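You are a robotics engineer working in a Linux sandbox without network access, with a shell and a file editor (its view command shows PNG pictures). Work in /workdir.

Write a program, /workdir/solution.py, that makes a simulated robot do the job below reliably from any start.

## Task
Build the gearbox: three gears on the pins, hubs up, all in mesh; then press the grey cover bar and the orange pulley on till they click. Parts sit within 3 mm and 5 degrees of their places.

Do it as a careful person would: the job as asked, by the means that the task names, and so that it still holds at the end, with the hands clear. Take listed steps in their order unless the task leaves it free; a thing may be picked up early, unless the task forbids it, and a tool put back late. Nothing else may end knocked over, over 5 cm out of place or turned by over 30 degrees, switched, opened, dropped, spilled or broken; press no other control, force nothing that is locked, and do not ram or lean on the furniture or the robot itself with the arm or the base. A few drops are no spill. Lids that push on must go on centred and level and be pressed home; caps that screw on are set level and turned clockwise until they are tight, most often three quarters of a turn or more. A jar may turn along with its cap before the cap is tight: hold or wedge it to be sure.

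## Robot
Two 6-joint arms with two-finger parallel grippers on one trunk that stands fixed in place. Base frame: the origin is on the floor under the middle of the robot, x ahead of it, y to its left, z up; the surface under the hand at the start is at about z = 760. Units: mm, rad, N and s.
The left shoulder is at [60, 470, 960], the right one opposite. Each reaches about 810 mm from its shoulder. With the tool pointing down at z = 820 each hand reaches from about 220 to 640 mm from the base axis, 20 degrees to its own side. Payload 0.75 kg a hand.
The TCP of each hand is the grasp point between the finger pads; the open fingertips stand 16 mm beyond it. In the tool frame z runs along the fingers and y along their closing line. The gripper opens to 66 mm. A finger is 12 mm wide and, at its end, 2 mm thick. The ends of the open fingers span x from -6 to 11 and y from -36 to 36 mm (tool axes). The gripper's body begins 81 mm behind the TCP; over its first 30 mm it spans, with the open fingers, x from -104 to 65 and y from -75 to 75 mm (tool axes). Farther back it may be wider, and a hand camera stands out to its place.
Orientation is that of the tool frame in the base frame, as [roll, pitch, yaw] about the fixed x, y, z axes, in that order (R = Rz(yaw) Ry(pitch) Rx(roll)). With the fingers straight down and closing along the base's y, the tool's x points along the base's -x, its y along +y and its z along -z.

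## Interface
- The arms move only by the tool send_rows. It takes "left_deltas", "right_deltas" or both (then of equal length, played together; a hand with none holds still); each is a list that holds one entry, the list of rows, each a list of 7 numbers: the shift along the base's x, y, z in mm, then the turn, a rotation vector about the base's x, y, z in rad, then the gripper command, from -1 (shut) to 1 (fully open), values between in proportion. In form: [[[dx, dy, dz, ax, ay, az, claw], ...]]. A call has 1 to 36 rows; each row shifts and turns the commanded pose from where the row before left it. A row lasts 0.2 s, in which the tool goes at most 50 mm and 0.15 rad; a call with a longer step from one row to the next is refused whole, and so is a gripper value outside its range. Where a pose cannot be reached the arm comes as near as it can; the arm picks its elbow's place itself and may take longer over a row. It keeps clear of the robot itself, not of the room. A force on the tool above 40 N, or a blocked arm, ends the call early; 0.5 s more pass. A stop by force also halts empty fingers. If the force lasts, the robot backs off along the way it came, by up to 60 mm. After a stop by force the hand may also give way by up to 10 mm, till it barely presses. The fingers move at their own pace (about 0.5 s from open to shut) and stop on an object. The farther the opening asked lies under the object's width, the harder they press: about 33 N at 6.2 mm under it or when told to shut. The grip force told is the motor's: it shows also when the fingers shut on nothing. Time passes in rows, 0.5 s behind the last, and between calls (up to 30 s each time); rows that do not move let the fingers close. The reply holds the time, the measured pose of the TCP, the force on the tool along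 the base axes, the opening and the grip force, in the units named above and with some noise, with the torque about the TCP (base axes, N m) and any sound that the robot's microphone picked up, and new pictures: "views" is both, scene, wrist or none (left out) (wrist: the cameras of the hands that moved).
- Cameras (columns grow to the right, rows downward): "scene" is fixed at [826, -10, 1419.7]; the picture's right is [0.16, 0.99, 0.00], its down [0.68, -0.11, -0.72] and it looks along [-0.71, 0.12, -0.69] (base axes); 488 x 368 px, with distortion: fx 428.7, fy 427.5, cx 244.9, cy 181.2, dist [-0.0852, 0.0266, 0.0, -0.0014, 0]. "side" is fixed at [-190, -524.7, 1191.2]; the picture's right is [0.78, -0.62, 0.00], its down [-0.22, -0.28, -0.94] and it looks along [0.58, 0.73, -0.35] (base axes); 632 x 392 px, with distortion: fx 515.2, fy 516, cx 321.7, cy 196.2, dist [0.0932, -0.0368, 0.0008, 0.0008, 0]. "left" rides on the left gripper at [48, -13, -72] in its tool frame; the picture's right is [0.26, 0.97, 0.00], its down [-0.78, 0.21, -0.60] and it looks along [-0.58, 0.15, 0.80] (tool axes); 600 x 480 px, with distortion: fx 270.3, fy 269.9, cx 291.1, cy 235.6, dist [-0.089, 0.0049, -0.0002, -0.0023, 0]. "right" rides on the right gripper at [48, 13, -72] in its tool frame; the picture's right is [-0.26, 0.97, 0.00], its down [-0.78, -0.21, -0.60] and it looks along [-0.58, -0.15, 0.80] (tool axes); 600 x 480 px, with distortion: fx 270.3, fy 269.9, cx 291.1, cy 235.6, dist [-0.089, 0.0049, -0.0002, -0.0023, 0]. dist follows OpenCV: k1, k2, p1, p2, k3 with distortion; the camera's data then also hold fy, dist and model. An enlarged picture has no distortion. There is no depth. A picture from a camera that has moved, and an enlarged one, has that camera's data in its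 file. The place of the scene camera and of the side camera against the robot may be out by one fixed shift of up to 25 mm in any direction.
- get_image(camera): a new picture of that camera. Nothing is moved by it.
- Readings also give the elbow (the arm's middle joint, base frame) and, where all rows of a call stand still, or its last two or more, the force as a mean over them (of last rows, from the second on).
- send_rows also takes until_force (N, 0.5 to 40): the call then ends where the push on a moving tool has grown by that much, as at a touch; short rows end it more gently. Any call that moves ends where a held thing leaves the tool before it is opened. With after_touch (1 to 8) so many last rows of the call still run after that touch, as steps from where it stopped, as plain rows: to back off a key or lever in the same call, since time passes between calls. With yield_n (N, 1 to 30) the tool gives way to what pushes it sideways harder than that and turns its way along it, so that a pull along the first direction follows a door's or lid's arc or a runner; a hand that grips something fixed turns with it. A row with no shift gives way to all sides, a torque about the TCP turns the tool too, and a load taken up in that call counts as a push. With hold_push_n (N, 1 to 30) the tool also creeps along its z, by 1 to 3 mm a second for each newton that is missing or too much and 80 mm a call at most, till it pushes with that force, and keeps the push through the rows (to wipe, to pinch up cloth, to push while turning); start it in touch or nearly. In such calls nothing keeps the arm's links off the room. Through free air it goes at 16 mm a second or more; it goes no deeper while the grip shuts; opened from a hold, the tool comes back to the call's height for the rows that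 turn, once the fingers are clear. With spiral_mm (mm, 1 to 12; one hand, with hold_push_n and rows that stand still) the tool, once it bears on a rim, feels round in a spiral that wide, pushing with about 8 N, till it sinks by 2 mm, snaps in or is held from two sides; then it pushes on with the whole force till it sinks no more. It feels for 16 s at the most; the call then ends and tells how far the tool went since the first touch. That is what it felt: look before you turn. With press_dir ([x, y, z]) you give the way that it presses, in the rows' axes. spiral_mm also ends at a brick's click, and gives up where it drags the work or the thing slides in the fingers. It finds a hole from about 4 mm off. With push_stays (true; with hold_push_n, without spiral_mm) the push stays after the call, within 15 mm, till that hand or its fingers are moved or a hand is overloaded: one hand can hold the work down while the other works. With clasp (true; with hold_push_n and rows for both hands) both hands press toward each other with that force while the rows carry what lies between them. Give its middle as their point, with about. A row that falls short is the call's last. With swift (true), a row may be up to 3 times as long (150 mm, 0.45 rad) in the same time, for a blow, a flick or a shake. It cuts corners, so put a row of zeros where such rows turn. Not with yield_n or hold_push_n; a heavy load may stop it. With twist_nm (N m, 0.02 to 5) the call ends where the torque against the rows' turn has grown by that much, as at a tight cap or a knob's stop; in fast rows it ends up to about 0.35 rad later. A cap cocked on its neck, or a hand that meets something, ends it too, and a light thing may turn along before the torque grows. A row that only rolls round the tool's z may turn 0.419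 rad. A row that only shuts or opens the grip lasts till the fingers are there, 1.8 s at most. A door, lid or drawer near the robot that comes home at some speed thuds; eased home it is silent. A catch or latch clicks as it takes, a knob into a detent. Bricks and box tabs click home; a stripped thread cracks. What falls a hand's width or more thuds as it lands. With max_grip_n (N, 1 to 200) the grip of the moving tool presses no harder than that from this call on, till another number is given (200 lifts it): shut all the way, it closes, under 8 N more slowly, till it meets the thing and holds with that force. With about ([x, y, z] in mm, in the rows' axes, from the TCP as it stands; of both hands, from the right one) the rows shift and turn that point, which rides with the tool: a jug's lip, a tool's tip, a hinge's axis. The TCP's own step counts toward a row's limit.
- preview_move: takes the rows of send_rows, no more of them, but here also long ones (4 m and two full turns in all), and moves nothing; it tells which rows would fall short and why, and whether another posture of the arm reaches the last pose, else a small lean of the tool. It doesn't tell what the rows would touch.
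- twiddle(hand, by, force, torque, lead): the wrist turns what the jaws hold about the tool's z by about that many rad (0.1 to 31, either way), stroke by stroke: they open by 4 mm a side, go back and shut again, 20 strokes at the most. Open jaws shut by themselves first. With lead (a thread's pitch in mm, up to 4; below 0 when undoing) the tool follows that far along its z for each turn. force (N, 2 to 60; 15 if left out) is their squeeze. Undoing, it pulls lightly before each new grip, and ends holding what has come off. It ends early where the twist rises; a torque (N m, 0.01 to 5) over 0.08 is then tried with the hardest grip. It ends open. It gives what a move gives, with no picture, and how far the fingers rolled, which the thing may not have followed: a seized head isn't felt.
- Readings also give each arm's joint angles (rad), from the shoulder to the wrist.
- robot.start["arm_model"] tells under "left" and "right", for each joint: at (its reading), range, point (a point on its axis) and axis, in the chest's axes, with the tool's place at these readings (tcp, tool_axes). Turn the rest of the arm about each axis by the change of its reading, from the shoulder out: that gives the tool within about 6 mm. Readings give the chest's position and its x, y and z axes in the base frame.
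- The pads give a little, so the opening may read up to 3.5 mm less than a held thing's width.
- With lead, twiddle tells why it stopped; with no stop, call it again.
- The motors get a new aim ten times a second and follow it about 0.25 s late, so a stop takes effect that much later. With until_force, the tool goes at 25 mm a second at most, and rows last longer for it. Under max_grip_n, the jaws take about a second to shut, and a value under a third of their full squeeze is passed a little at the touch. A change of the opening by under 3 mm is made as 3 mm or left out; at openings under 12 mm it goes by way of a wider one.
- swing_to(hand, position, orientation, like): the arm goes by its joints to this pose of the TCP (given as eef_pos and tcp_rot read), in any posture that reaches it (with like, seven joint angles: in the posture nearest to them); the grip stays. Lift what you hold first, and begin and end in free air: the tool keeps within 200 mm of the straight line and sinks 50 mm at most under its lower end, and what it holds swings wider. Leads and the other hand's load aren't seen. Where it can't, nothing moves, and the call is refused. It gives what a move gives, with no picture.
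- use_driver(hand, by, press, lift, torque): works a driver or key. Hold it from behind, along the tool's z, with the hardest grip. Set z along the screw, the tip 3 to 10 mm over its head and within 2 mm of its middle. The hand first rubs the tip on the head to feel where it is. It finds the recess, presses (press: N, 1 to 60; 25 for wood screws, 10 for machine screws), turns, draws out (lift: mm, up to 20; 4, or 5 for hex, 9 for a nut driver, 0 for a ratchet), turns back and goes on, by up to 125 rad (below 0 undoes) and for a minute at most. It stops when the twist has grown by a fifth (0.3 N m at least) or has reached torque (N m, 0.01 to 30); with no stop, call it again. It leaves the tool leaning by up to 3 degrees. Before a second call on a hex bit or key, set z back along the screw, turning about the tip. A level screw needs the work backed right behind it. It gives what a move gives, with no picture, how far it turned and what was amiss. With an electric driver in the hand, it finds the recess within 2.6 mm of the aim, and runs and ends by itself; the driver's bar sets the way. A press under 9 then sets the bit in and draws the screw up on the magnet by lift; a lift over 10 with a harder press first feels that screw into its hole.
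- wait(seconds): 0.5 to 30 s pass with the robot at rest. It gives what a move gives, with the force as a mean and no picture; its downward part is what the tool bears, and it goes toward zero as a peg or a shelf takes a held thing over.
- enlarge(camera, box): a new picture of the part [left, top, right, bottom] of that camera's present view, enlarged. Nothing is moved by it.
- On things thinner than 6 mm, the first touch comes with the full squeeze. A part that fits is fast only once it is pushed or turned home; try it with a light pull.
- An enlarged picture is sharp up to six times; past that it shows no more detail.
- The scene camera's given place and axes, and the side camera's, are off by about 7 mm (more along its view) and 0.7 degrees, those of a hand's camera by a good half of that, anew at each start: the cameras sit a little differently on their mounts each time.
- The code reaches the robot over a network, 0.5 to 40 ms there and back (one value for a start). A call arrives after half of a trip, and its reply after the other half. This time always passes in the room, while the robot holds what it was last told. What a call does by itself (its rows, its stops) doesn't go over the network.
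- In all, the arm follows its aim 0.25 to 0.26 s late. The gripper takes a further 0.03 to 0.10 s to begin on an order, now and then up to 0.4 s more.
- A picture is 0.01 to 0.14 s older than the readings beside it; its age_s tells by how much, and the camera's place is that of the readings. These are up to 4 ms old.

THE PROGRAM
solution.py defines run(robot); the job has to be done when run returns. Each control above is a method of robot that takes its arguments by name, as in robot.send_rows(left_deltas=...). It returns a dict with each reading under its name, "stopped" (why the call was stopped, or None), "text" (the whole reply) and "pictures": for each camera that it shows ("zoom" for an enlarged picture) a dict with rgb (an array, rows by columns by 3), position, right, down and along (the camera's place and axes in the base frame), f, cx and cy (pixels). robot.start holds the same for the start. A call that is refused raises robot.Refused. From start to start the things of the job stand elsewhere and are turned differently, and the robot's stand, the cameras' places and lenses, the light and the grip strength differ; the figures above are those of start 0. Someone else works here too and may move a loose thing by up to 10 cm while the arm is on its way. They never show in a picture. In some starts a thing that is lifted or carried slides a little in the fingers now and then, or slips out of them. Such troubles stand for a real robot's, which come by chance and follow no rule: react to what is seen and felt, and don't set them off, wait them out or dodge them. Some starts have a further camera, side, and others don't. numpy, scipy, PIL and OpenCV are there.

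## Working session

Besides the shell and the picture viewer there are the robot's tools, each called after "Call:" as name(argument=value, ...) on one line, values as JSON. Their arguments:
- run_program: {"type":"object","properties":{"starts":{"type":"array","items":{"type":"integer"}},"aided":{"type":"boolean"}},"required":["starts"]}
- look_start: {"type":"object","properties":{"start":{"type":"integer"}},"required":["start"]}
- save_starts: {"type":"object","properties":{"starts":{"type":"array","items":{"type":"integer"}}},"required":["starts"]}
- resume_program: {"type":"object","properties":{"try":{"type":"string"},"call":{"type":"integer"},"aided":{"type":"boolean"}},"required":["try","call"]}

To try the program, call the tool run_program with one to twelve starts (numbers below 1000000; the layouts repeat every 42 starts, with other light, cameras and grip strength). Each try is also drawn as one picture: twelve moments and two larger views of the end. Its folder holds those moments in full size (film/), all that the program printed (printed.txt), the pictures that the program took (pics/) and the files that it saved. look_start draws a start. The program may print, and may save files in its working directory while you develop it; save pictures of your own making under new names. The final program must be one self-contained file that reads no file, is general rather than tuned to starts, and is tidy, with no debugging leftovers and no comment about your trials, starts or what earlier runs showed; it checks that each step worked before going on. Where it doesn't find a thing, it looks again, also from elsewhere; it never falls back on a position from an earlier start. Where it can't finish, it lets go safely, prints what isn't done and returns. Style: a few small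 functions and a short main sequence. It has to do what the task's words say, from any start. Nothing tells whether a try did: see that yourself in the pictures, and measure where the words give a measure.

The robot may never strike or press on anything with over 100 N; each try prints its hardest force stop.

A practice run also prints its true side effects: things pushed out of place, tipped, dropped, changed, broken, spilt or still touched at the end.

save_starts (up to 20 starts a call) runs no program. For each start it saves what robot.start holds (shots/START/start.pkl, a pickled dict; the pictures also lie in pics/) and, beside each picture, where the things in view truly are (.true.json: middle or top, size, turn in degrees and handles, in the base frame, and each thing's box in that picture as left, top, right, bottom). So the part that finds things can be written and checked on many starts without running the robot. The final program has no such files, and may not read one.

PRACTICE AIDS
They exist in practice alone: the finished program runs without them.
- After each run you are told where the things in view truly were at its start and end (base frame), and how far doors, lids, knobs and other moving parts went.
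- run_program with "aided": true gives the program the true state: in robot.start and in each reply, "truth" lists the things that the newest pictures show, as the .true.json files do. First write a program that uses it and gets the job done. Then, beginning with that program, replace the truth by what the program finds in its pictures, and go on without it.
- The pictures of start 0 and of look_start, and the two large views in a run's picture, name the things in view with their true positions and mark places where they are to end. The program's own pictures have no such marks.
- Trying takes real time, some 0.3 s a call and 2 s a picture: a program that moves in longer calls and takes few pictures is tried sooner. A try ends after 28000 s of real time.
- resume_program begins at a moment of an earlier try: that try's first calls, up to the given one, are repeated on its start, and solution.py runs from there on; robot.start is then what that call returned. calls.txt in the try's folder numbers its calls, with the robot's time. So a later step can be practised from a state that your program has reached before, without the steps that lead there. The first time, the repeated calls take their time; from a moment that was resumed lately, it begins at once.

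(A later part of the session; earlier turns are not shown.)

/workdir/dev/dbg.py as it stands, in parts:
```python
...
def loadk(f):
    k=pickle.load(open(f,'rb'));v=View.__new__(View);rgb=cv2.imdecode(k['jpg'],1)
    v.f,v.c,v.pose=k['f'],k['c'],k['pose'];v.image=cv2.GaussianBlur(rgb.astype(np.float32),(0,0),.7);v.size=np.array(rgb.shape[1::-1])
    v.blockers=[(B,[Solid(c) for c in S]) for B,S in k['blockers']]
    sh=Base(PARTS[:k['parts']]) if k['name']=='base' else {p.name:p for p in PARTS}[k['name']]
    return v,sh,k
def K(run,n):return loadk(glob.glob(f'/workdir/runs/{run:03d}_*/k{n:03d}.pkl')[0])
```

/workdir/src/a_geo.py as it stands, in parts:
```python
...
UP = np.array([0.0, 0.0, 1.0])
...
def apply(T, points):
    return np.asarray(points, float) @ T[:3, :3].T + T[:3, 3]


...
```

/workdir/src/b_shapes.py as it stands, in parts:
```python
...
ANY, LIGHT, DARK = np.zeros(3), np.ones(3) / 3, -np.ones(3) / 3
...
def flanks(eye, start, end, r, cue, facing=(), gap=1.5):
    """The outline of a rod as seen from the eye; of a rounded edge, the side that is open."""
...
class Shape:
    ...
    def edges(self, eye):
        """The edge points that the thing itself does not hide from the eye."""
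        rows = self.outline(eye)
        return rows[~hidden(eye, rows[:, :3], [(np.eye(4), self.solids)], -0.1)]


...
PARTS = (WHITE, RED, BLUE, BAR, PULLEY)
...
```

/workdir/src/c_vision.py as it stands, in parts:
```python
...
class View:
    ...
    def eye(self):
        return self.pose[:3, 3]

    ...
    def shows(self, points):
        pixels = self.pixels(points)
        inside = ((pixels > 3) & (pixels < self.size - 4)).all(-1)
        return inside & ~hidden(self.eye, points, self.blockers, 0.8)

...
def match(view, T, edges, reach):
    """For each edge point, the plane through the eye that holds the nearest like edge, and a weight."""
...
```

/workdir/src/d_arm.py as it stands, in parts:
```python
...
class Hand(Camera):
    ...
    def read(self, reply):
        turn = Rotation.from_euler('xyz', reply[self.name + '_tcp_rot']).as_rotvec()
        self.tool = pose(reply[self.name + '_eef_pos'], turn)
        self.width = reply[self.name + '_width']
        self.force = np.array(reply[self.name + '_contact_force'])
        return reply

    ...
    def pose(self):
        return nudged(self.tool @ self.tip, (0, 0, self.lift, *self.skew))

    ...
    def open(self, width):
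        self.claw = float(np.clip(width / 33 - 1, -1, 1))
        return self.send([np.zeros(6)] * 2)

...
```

View /workdir/v/a.png

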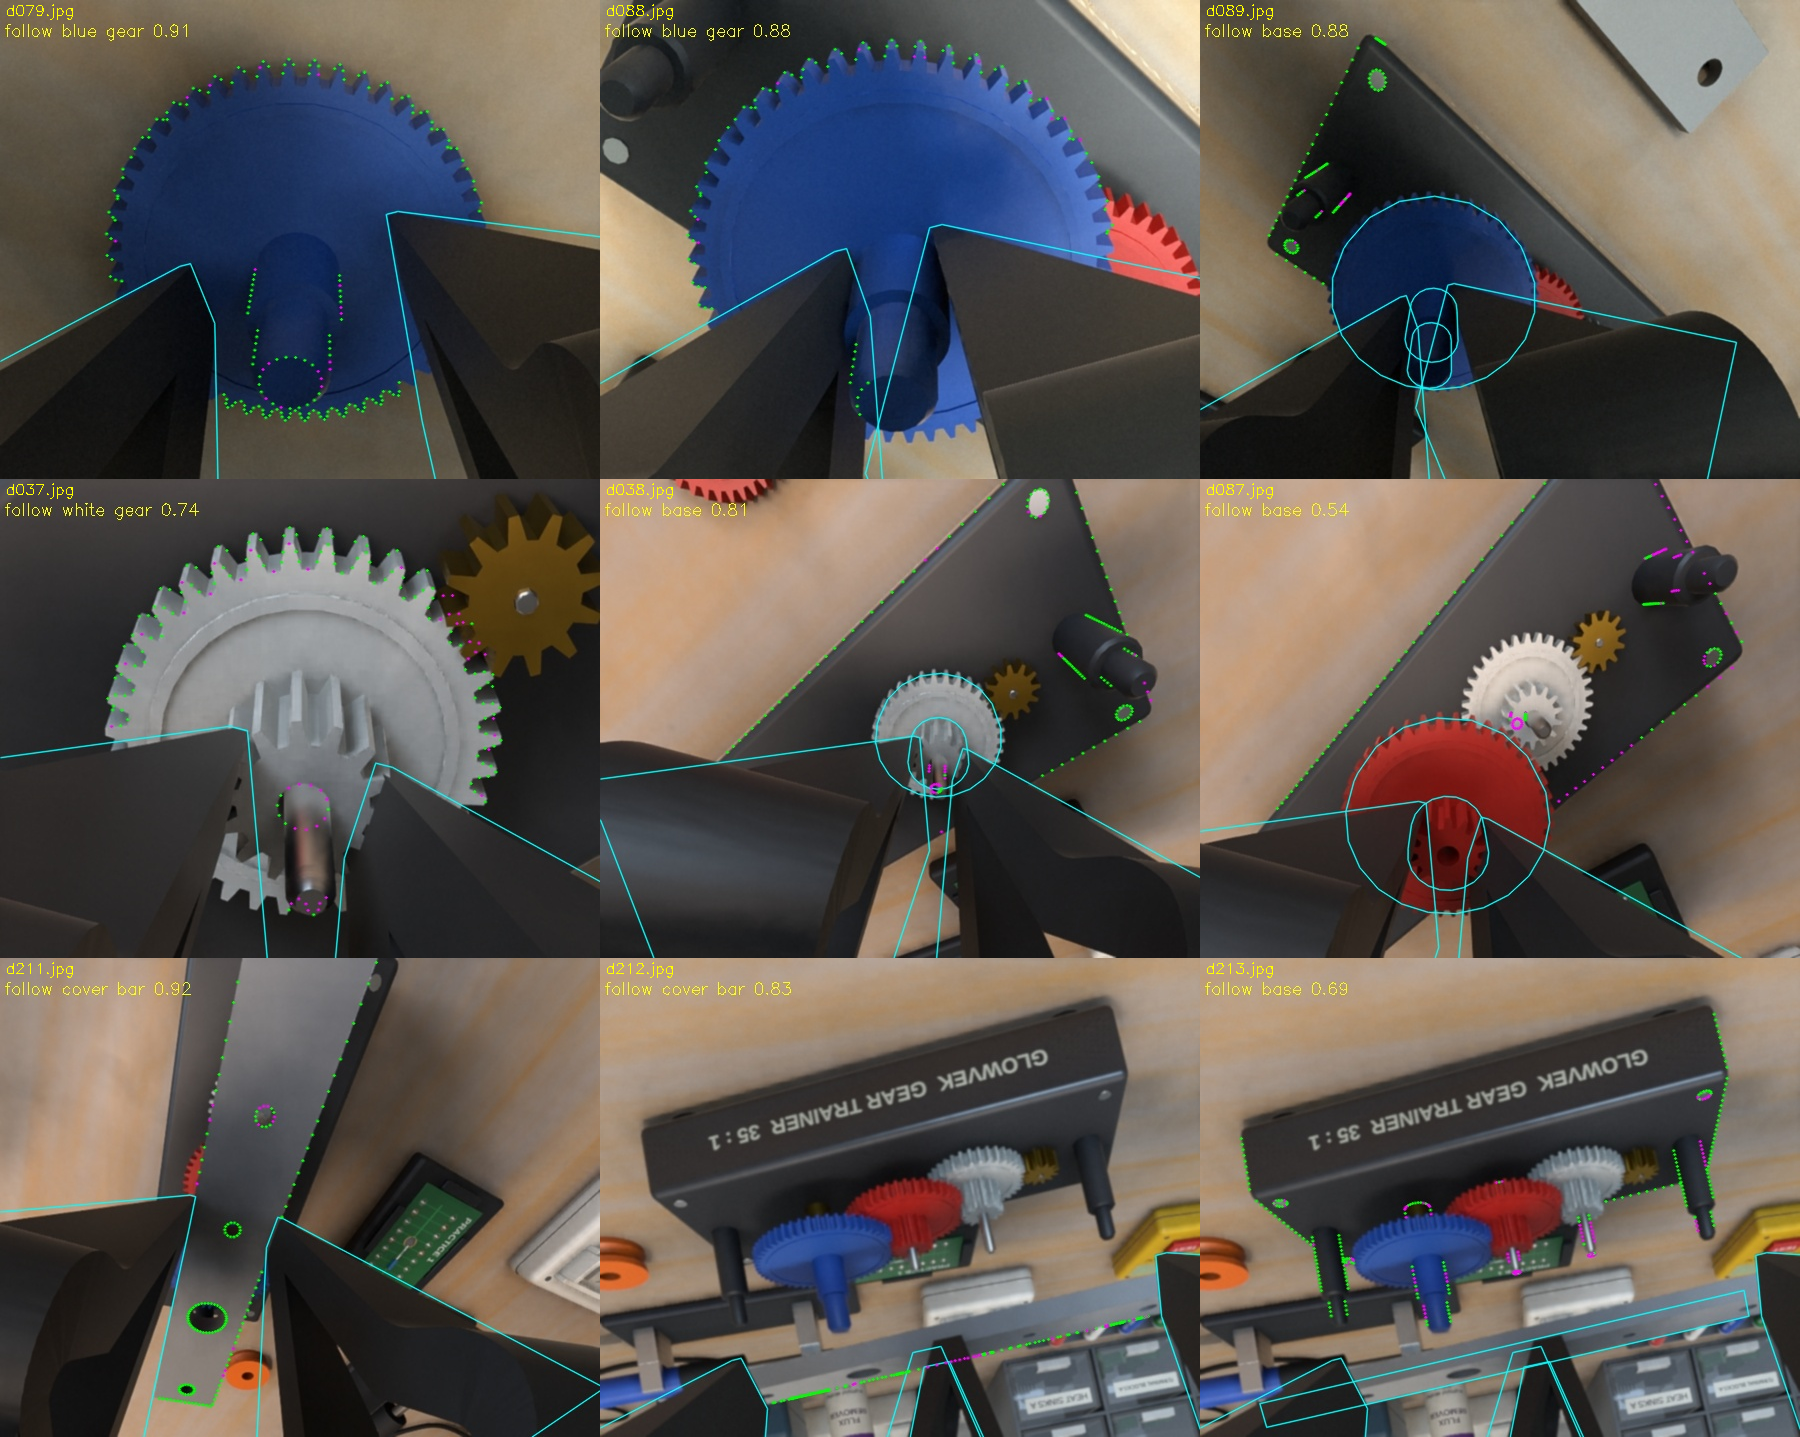

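```bash
cd /workdir && cat >> dev/dbg.py <<'E'
def K(run,n):
    g=f'{run:03d}_*' if isinstance(run,int) else run
    return loadk(glob.glob(f'/workdir/runs/{g}/k{n:03d}.pkl')[0])
def sigma(v,sh,T,pt):
    E=sh.edges(apply(inv(T),v.eye));E=E[v.shows(apply(T,E[:,:3]))];pl,w=match(v,T,E,.3);P=apply(T,E[:,:3]);c=apply(T,pt)
    w=w/(1+((pl*(P-v.eye)).sum(1)/.15)**2)
    J=np.c_[np.cross(P-c,pl),pl];C=inv(J.T@(J*w[:,None])+1e-9*np.eye(6))*.5**2;s=np.sqrt(np.diag(C));return len(E),np.degrees(s[:3]),s[3:]
E
python3 - <<'E'
exec(open('/workdir/dev/dbg.py').read())
R='023_start4'
for n in (79,80,82,84,86,88,92):
    v,sh,k=K(R,n);H=v.blockers[0][0];h=inv(H)@k['T'];print(n,sh.name,h[:3,3],h[:3,2]*57.3,sigma(v,sh,k['T'],(0,0,0)))
for n in (81,83,85,87,89,93):
    v,sh,k=K(R,n);T=k['T'];print(n,sh.name,T[:3,3],T[:3,2]*57.3,'eye',v.eye,v.pose[:3,2]*57.3,sigma(v,sh,k['T'],(34,0,64)))
E
```

```text
79 blue gear [-0.62 -0.    6.04] [  0.21  -0.07 -57.3 ] (192, array([0.3 , 0.31, 0.15]), array([0.13, 0.07, 0.24]))
80 blue gear [-0.51  0.2   4.62] [  0.22  -0.06 -57.3 ] (98, array([0.59, 1.21, 0.29]), array([0.15, 0.12, 0.43]))
82 blue gear [-0.48  0.24  4.62] [  0.04  -0.27 -57.3 ] (98, array([0.66, 0.96, 0.29]), array([0.15, 0.12, 0.42]))
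84 blue gear [-0.47  0.23  4.64] [  0.02  -0.3  -57.3 ] (98, array([0.71, 1.01, 0.31]), array([0.15, 0.13, 0.43]))
86 blue gear [-0.46  0.24  4.62] [  0.02  -0.29 -57.3 ] (98, array([0.68, 0.99, 0.31]), array([0.16, 0.13, 0.43]))
88 blue gear [-0.46  0.26  4.6 ] [ -0.01  -0.44 -57.3 ] (98, array([0.69, 1.04, 0.31]), array([0.17, 0.13, 0.43]))
92 blue gear [-0.47  0.24  4.61] [  0.11  -0.35 -57.3 ] (99, array([0.67, 1.01, 0.31]), array([0.16, 0.12, 0.43]))
81 base [374.41 -38.27 757.71] [-0.21  1.29 57.29] eye [249.84 -16.26 966.67] [ 26.26  18.82 -47.32] (204, array([0.23, 0.2 , 0.25]), array([0.39, 0.18, 0.48]))
83 base [377.59 -30.87 761.66] [-1.75 -0.35 57.27] eye [336.41 -94.25 937.6 ] [ 27.23  19.86 -46.34] (101, array([0.47, 0.77, 0.26]), array([0.67, 0.27, 0.76]))
85 base [375.51 -32.09 757.83] [-0.83  0.7  57.29] eye [336.14 -89.38 932.9 ] [ 27.4   20.04 -46.16] (102, array([0.56, 0.81, 0.27]), array([0.71, 0.32, 0.82]))
87 base [375.29 -31.77 759.48] [-0.48  0.01 57.3 ] eye [334.35 -88.47 923.58] [ 28.22  20.02 -45.67] (103, array([0.68, 0.86, 0.28]), array([0.7 , 0.37, 0.96]))
89 base [375.36 -31.83 759.47] [-0.33  0.17 57.3 ] eye [335.6  -90.18 921.93] [ 28.09  20.49 -45.55] (103, array([0.63, 0.83, 0.27]), array([0.7 , 0.35, 0.87]))
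93 base [374.82 -32.16 759.17] [-0.11  0.41 57.3 ] eye [335.16 -89.73 922.9 ] [ 27.96  20.18 -45.76] (103, array([0.66, 0.89, 0.29]), array([0.73, 0.36, 0.93]))
```

```bash
cd /workdir && cat > dev/t8.py <<'E'
exec(open('/workdir/dev/dbg.py').read())
def bottom(eye,zb=6):
    rows=[]
    for s in(1,-1):
        rows+=[flanks(eye,(-80,32*s,zb),(80,32*s,zb),3,DARK,[(0,s,0),-UP],3.5),flanks(eye,(80*s,-32,zb),(80*s,32,zb),3,DARK,[(s,0,0),-UP],3)]
    return np.vstack(rows)
L=[]
for f in sorted(glob.glob('/workdir/runs/02[023]_*/k*.pkl')+glob.glob('/workdir/runs/018_*/k*.pkl')):
    k=pickle.load(open(f,'rb'))
    if k['name']!='base' or k['q']<.68:continue
    v,sh,k=loadk(f);T=k['T'];n,sr,st=sigma(v,sh,T,(0,0,0))
    if max(st)>.6:continue
    E=bottom(apply(inv(T),v.eye));
    if len(E)==0:continue
    E=E[v.shows(apply(T,E[:,:3]))]
    if len(E)<15:continue
    pl,w=match(v,T,E,2);m=(pl*(apply(T,E[:,:3])-v.eye)).sum(1);e=apply(inv(T),v.eye)
    print(f[14:24],f[-7:-4],len(E),e.round(),f'w {w.mean():.2f} miss {np.median(m):.2f} iqr {np.subtract(*np.percentile(m,[75,25])):.2f}')
E
python3 dev/t8.py | awk 'NR%2==0' | head -50
```

```text
018_start0 001 21 [ 88. -27. 207.] w 0.95 miss 0.32 iqr 0.14
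018_start0 010 66 [-139.  447.  660.] w 0.63 miss -0.17 iqr 3.06
018_start0 041 66 [-140.  446.  660.] w 0.65 miss 0.15 iqr 2.75
018_start0 054 45 [-25. -44. 175.] w 0.89 miss 1.54 iqr 0.04
018_start0 058 45 [-26. -46. 161.] w 0.69 miss 1.83 iqr 0.03
018_start0 062 45 [-26. -45. 150.] w 0.67 miss 1.85 iqr 0.03
018_start0 066 45 [-26. -45. 131.] w 0.61 miss 2.31 iqr 0.17
018_start0 069 66 [-140.  446.  660.] w 0.67 miss 0.16 iqr 2.70
018_start0 085 32 [  25. -133.  188.] w 1.00 miss 0.36 iqr 0.05
018_start0 089 36 [  0. -44. 153.] w 0.69 miss 1.74 iqr 0.12
018_start0 093 35 [  2. -47. 140.] w 0.62 miss 1.64 iqr 0.91
018_start0 097 36 [  3. -49. 139.] w 0.51 miss 1.72 iqr 0.17
018_start0 101 36 [  3. -48. 125.] w 0.55 miss 1.70 iqr 1.84
018_start0 104 66 [-151.  447.  658.] w 0.46 miss -0.57 iqr 2.84
018_start0 118 66 [-150.  445.  660.] w 0.54 miss 0.76 iqr 2.79
018_start0 125 66 [-150.  445.  660.] w 0.47 miss -1.10 iqr 2.96
018_start0 132 66 [-150.  445.  660.] w 0.54 miss 0.53 iqr 2.82
018_start0 139 66 [-151.  447.  659.] w 0.54 miss -0.07 iqr 2.79
020_start0 000 66 [-150.  447.  659.] w 0.52 miss -1.10 iqr 2.86
020_start0 002 66 [-150.  445.  660.] w 0.55 miss -1.38 iqr 2.89
020_start0 011 45 [  68. -250.  205.] w 0.42 miss -1.84 iqr 0.35
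020_start0 017 45 [  67. -252.  204.] w 0.46 miss -2.10 iqr 2.75
020_start0 023 45 [  67. -252.  204.] w 0.95 miss 0.52 iqr 0.06
020_start0 029 45 [  72. -250.  203.] w 0.95 miss 0.54 iqr 0.08
020_start0 035 45 [  72. -250.  203.] w 0.93 miss 0.55 iqr 0.10
020_start0 041 45 [  71. -250.  203.] w 0.97 miss 0.55 iqr 0.06
020_start0 047 45 [  71. -250.  203.] w 0.98 miss 0.52 iqr 0.05
020_start0 053 45 [  71. -251.  203.] w 0.95 miss 0.54 iqr 0.08
020_start0 067 27 [  29. -120.  208.] w 0.88 miss -0.03 iqr 0.09
022_start0 001 21 [ 83. -27. 195.] w 1.00 miss 0.01 iqr 0.06
022_start0 010 35 [ -63. -105.  195.] w 0.97 miss 0.19 iqr 0.09
022_start0 014 45 [  68. -251.  204.] w 0.78 miss 0.53 iqr 1.23
022_start0 020 45 [  67. -252.  204.] w 0.55 miss -0.59 iqr 2.70
022_start0 026 45 [  67. -252.  205.] w 0.93 miss 0.49 iqr 0.10
023_start1 001 35 [-57. -46. 201.] w 0.86 miss 1.42 iqr 0.05
023_start1 014 31 [  24. -120.  202.] w 1.00 miss 0.32 iqr 0.08
023_start1 022 32 [  23. -120.  199.] w 0.97 miss 0.31 iqr 0.08
023_start1 052 29 [   1. -134.  198.] w 0.93 miss 0.27 iqr 0.08
023_start1 060 33 [  -2. -134.  199.] w 1.00 miss 0.22 iqr 0.14
023_start1 075 45 [ 64. 332. 764.] w 0.45 miss -1.80 iqr 0.79
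023_start1 140 45 [ 69. 333. 765.] w 0.39 miss -1.81 iqr 0.85
023_start1 165 43 [-47. -46. 200.] w 0.86 miss 1.49 iqr 0.04
023_start1 178 35 [ -8. -39. 170.] w 0.94 miss 0.86 iqr 0.09
023_start1 189 45 [ 70. 333. 765.] w 0.38 miss -1.42 iqr 0.44
023_start1 210 45 [ -24. -245.  159.] w 0.56 miss -2.08 iqr 2.81
023_start1 217 45 [ 70. 334. 764.] w 0.46 miss -1.73 iqr 0.84
023_start1 224 45 [ 70. 334. 764.] w 0.55 miss -1.78 iqr 0.94
023_start1 233 45 [ -23. -245.  155.] w 0.69 miss 0.40 iqr 2.61
023_start2 000 66 [104. 431. 594.] w 0.63 miss 0.66 iqr 2.14
023_start2 003 66 [104. 431. 595.] w 0.67 miss 0.31 iqr 2.57
```

```bash
cd /workdir && cat > dev/t9.py <<'E'
exec(open('/workdir/dev/dbg.py').read())
for R,a,b in(('018_start0',22,103),('023_start1',14,38),('023_start1',85,95),('023_start1',176,188),('023_start4',14,26),('023_start4',56,68)):
  print(R);acc=np.zeros(2)
  for n in range(a,b+1):
    k=pickle.load(open(f'/workdir/runs/{R}/k{n:03d}.pkl','rb'))
    if k['name']!='base' or len(k['blockers'])<2 or k['q']<.45:continue
    v,sh,k=K(R,n);T=k['T'];N,sr,st=sigma(v,sh,T,apply(PARTS[k['parts']].seat,(0,0,PARTS[k['parts']].entry)))
    acc=acc*(k['kind']!='measure')+(k['kind']!='measure')*T[:2,2]*57.3
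    print(n,k['kind'][0],k['parts'],f"q{k['q']:.2f}",'dtilt',(T[:2,2]*57.3).round(1),'acc',acc.round(1),'dz',round(T[2,3]-760,1),N,sr[:2].round(1),st.round(1))
E
python3 dev/t9.py
```

```text
018_start0
22 m 0 q0.73 dtilt [-0.   0.8] acc [0. 0.] dz -3.8 240 [0.2 0.4] [0.4 0.1 0.5]
24 f 0 q0.77 dtilt [ 0.4 -0.4] acc [ 0.4 -0.4] dz 0.7 257 [0.2 0.3] [0.2 0.1 0.2]
26 f 0 q0.79 dtilt [-0. -0.] acc [ 0.4 -0.5] dz 0.0 239 [0.2 0.3] [0.2 0.1 0.2]
28 f 0 q0.78 dtilt [ 0.1 -0.1] acc [ 0.5 -0.5] dz 0.3 224 [0.2 0.3] [0.2 0.1 0.2]
30 f 0 q0.78 dtilt [-0.2  0.1] acc [ 0.3 -0.5] dz -0.5 206 [0.3 0.3] [0.2 0.1 0.2]
32 f 0 q0.80 dtilt [0.1 0.2] acc [ 0.4 -0.3] dz 0.3 203 [0.3 0.3] [0.2 0.1 0.3]
34 f 0 q0.76 dtilt [-0.1 -0. ] acc [ 0.4 -0.3] dz 0.0 203 [0.3 0.3] [0.2 0.1 0.3]
36 f 0 q0.73 dtilt [-0.1  0. ] acc [ 0.3 -0.2] dz -0.2 184 [0.4 0.3] [0.2 0.1 0.3]
38 f 0 q0.71 dtilt [-0.1  0.1] acc [ 0.2 -0.1] dz 0.0 180 [0.4 0.3] [0.2 0.1 0.3]
52 m 1 q0.76 dtilt [-2.2  0.2] acc [0. 0.] dz 3.0 258 [0.2 0.2] [0.4 0.1 0.5]
54 f 1 q0.80 dtilt [ 0.8 -0.2] acc [ 0.8 -0.2] dz 0.6 210 [0.2 0.2] [0.1 0.1 0.2]
56 f 1 q0.72 dtilt [ 0.1 -0.1] acc [ 0.9 -0.3] dz 0.0 206 [0.2 0.2] [0.2 0.1 0.2]
58 f 1 q0.77 dtilt [0.  0.1] acc [ 1.  -0.3] dz -0.4 194 [0.1 0.2] [0.2 0.1 0.1]
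60 f 1 q0.75 dtilt [ 0.1 -0. ] acc [ 1.  -0.3] dz 0.2 183 [0.1 0.2] [0.2 0.1 0.1]
62 f 1 q0.79 dtilt [-0.1  0. ] acc [ 1.  -0.3] dz 0.0 183 [0.1 0.2] [0.2 0.1 0.1]
64 f 1 q0.82 dtilt [ 0. -0.] acc [ 1.  -0.3] dz -0.2 169 [0.1 0.2] [0.2 0.1 0.1]
66 f 1 q0.80 dtilt [0.  0.1] acc [ 1.  -0.2] dz 0.0 167 [0.1 0.2] [0.2 0.1 0.1]
85 m 2 q0.71 dtilt [-2.3 -0.4] acc [ 0. -0.] dz 4.4 189 [0.2 0.3] [0.5 0.2 0.6]
87 f 2 q0.78 dtilt [ 0.4 -0.2] acc [ 0.4 -0.2] dz -1.0 169 [0.2 0.2] [0.2 0.2 0.2]
89 f 2 q0.79 dtilt [-0.1 -0. ] acc [ 0.3 -0.2] dz 0.2 168 [0.2 0.2] [0.2 0.2 0.2]
91 f 2 q0.79 dtilt [-0.1  0.1] acc [ 0.2 -0.1] dz -0.0 159 [0.1 0.2] [0.2 0.1 0.2]
93 f 2 q0.78 dtilt [-0.  0.] acc [ 0.2 -0.1] dz 0.0 157 [0.1 0.2] [0.2 0.1 0.2]
95 f 2 q0.75 dtilt [0. 0.] acc [ 0.3 -0. ] dz -0.0 168 [0.2 0.2] [0.1 0.2 0.2]
97 f 2 q0.78 dtilt [-0.1  0. ] acc [ 0.2 -0. ] dz 0.0 157 [0.2 0.2] [0.2 0.1 0.1]
99 f 2 q0.79 dtilt [ 0. -0.] acc [ 0.2 -0. ] dz 0.1 158 [0.2 0.2] [0.2 0.1 0.1]
101 f 2 q0.81 dtilt [-0.   0.1] acc [0.2 0. ] dz -0.1 139 [0.2 0.2] [0.2 0.1 0.1]
023_start1
14 m 0 q0.71 dtilt [1.4 0. ] acc [0. 0.] dz -3.9 273 [0.2 0.2] [0.3 0.2 0.3]
22 m 0 q0.72 dtilt [0.  0.1] acc [0. 0.] dz 0.3 275 [0.2 0.2] [0.2 0.2 0.3]
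24 f 0 q0.72 dtilt [-0.5  0.5] acc [-0.5  0.5] dz 2.6 110 [0.8 1. ] [0.7 0.5 1.9]
26 f 0 q0.86 dtilt [ 0.3 -0.1] acc [-0.2  0.4] dz -1.8 139 [1.  0.9] [0.6 0.5 1.2]
28 f 0 q0.96 dtilt [-0.5 -0.5] acc [-0.8 -0. ] dz -0.6 137 [1.  0.9] [0.6 0.5 1.1]
30 f 0 q0.93 dtilt [-0.   0.1] acc [-0.8  0.1] dz -0.5 137 [0.9 0.8] [0.5 0.5 0.9]
32 f 0 q0.83 dtilt [-0.3  0. ] acc [-1.1  0.1] dz 0.5 133 [0.9 1. ] [0.7 0.5 1.2]
34 f 0 q0.93 dtilt [-0.1 -0.1] acc [-1.2  0. ] dz -0.3 100 [0.9 1.1] [0.8 0.5 1.4]
36 f 0 q0.84 dtilt [-0.9 -1. ] acc [-2.1 -1. ] dz -1.6 145 [0.4 0.4] [0.2 0.2 0.5]
38 f 0 q0.81 dtilt [-0.1 -0.2] acc [-2.2 -1.3] dz -0.6 145 [0.3 0.3] [0.2 0.2 0.4]
023_start1
85 m 1 q0.75 dtilt [ 0.6 -0.2] acc [0. 0.] dz -2.7 222 [0.2 0.2] [0.4 0.2 0.5]
87 f 1 q0.54 dtilt [-5.2 -7. ] acc [-5.2 -7. ] dz -7.6 153 [0.7 0.5] [0.3 0.3 1.2]
89 f 1 q0.61 dtilt [3.  2.2] acc [-2.2 -4.7] dz 2.1 109 [0.6 0.5] [0.5 0.2 1.5]
91 f 1 q0.81 dtilt [0.7 3.8] acc [-1.5 -0.9] dz 4.2 140 [0.5 0.6] [0.4 0.3 0.7]
93 f 1 q0.90 dtilt [1.  0.9] acc [-0.5  0. ] dz 1.3 143 [0.3 0.3] [0.2 0.1 0.5]
95 f 1 q0.90 dtilt [-0.2 -0.1] acc [-0.7 -0.1] dz 0.1 144 [0.3 0.3] [0.2 0.2 0.5]
023_start1
176 m 2 q0.80 dtilt [-1.1 -0.8] acc [0. 0.] dz -2.2 161 [0.3 0.2] [0.6 0.3 0.8]
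178 f 2 q0.76 dtilt [0.4 1.1] acc [0.4 1.1] dz 4.1 136 [0.2 0.3] [0.2 0.2 0.3]
180 f 2 q0.90 dtilt [-0.1  0.1] acc [0.2 1.2] dz -0.0 144 [0.2 0.3] [0.2 0.2 0.2]
182 f 2 q0.85 dtilt [-0.  -0.1] acc [0.2 1.1] dz -0.1 142 [0.2 0.3] [0.2 0.2 0.3]
184 f 2 q0.83 dtilt [0.2 0.1] acc [0.4 1.2] dz 0.1 136 [0.2 0.3] [0.2 0.2 0.3]
186 f 2 q0.84 dtilt [-0.2 -0.3] acc [0.2 0.9] dz -0.8 104 [0.4 0.4] [0.2 0.2 0.5]
023_start4
14 m 0 q0.70 dtilt [0.7 0.7] acc [0. 0.] dz -2.4 260 [0.3 0.3] [0.5 0.1 0.5]
16 f 0 q0.77 dtilt [-0.  -0.4] acc [-0.  -0.4] dz -0.4 267 [0.1 0.2] [0.2 0.1 0.2]
18 f 0 q0.68 dtilt [0.1 0.1] acc [ 0.  -0.3] dz 0.2 251 [0.1 0.3] [0.2 0.1 0.2]
20 f 0 q0.71 dtilt [-0.1 -0.1] acc [-0.  -0.4] dz 0.0 255 [0.1 0.2] [0.2 0.1 0.2]
22 f 0 q0.75 dtilt [0.1 0. ] acc [ 0.1 -0.4] dz -0.3 240 [0.1 0.2] [0.2 0.1 0.2]
24 f 0 q0.74 dtilt [-0.1 -0. ] acc [-0.  -0.4] dz 0.3 240 [0.1 0.3] [0.2 0.1 0.2]
26 f 0 q0.71 dtilt [-0.5  0.4] acc [-0.5  0. ] dz -0.9 199 [0.2 0.2] [0.2 0.1 0.4]
023_start4
56 m 1 q0.72 dtilt [0. 0.] acc [0. 0.] dz 0.4 272 [0.2 0.3] [0.3 0.1 0.3]
58 f 1 q0.47 dtilt [ 2.3 -1.9] acc [ 2.3 -1.9] dz 2.9 131 [0.3 0.4] [0.3 0.2 0.5]
60 f 1 q0.75 dtilt [-2.4  2.3] acc [-0.1  0.4] dz -3.9 160 [0.2 0.5] [0.3 0.2 0.2]
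62 f 1 q0.65 dtilt [0.2 0.1] acc [0.1 0.6] dz -0.7 127 [0.2 0.5] [0.3 0.2 0.3]
64 f 1 q0.76 dtilt [-0.6 -0.3] acc [-0.5  0.3] dz 0.1 98 [0.3 0.4] [0.3 0.2 0.6]
66 f 1 q0.76 dtilt [-0.5 -0.1] acc [-1.   0.2] dz -0.4 112 [0.3 0.3] [0.2 0.2 0.4]
68 f 1 q0.71 dtilt [-0.5 -0. ] acc [-1.6  0.2] dz -0.5 107 [0.5 0.5] [0.4 0.2 0.9]
```

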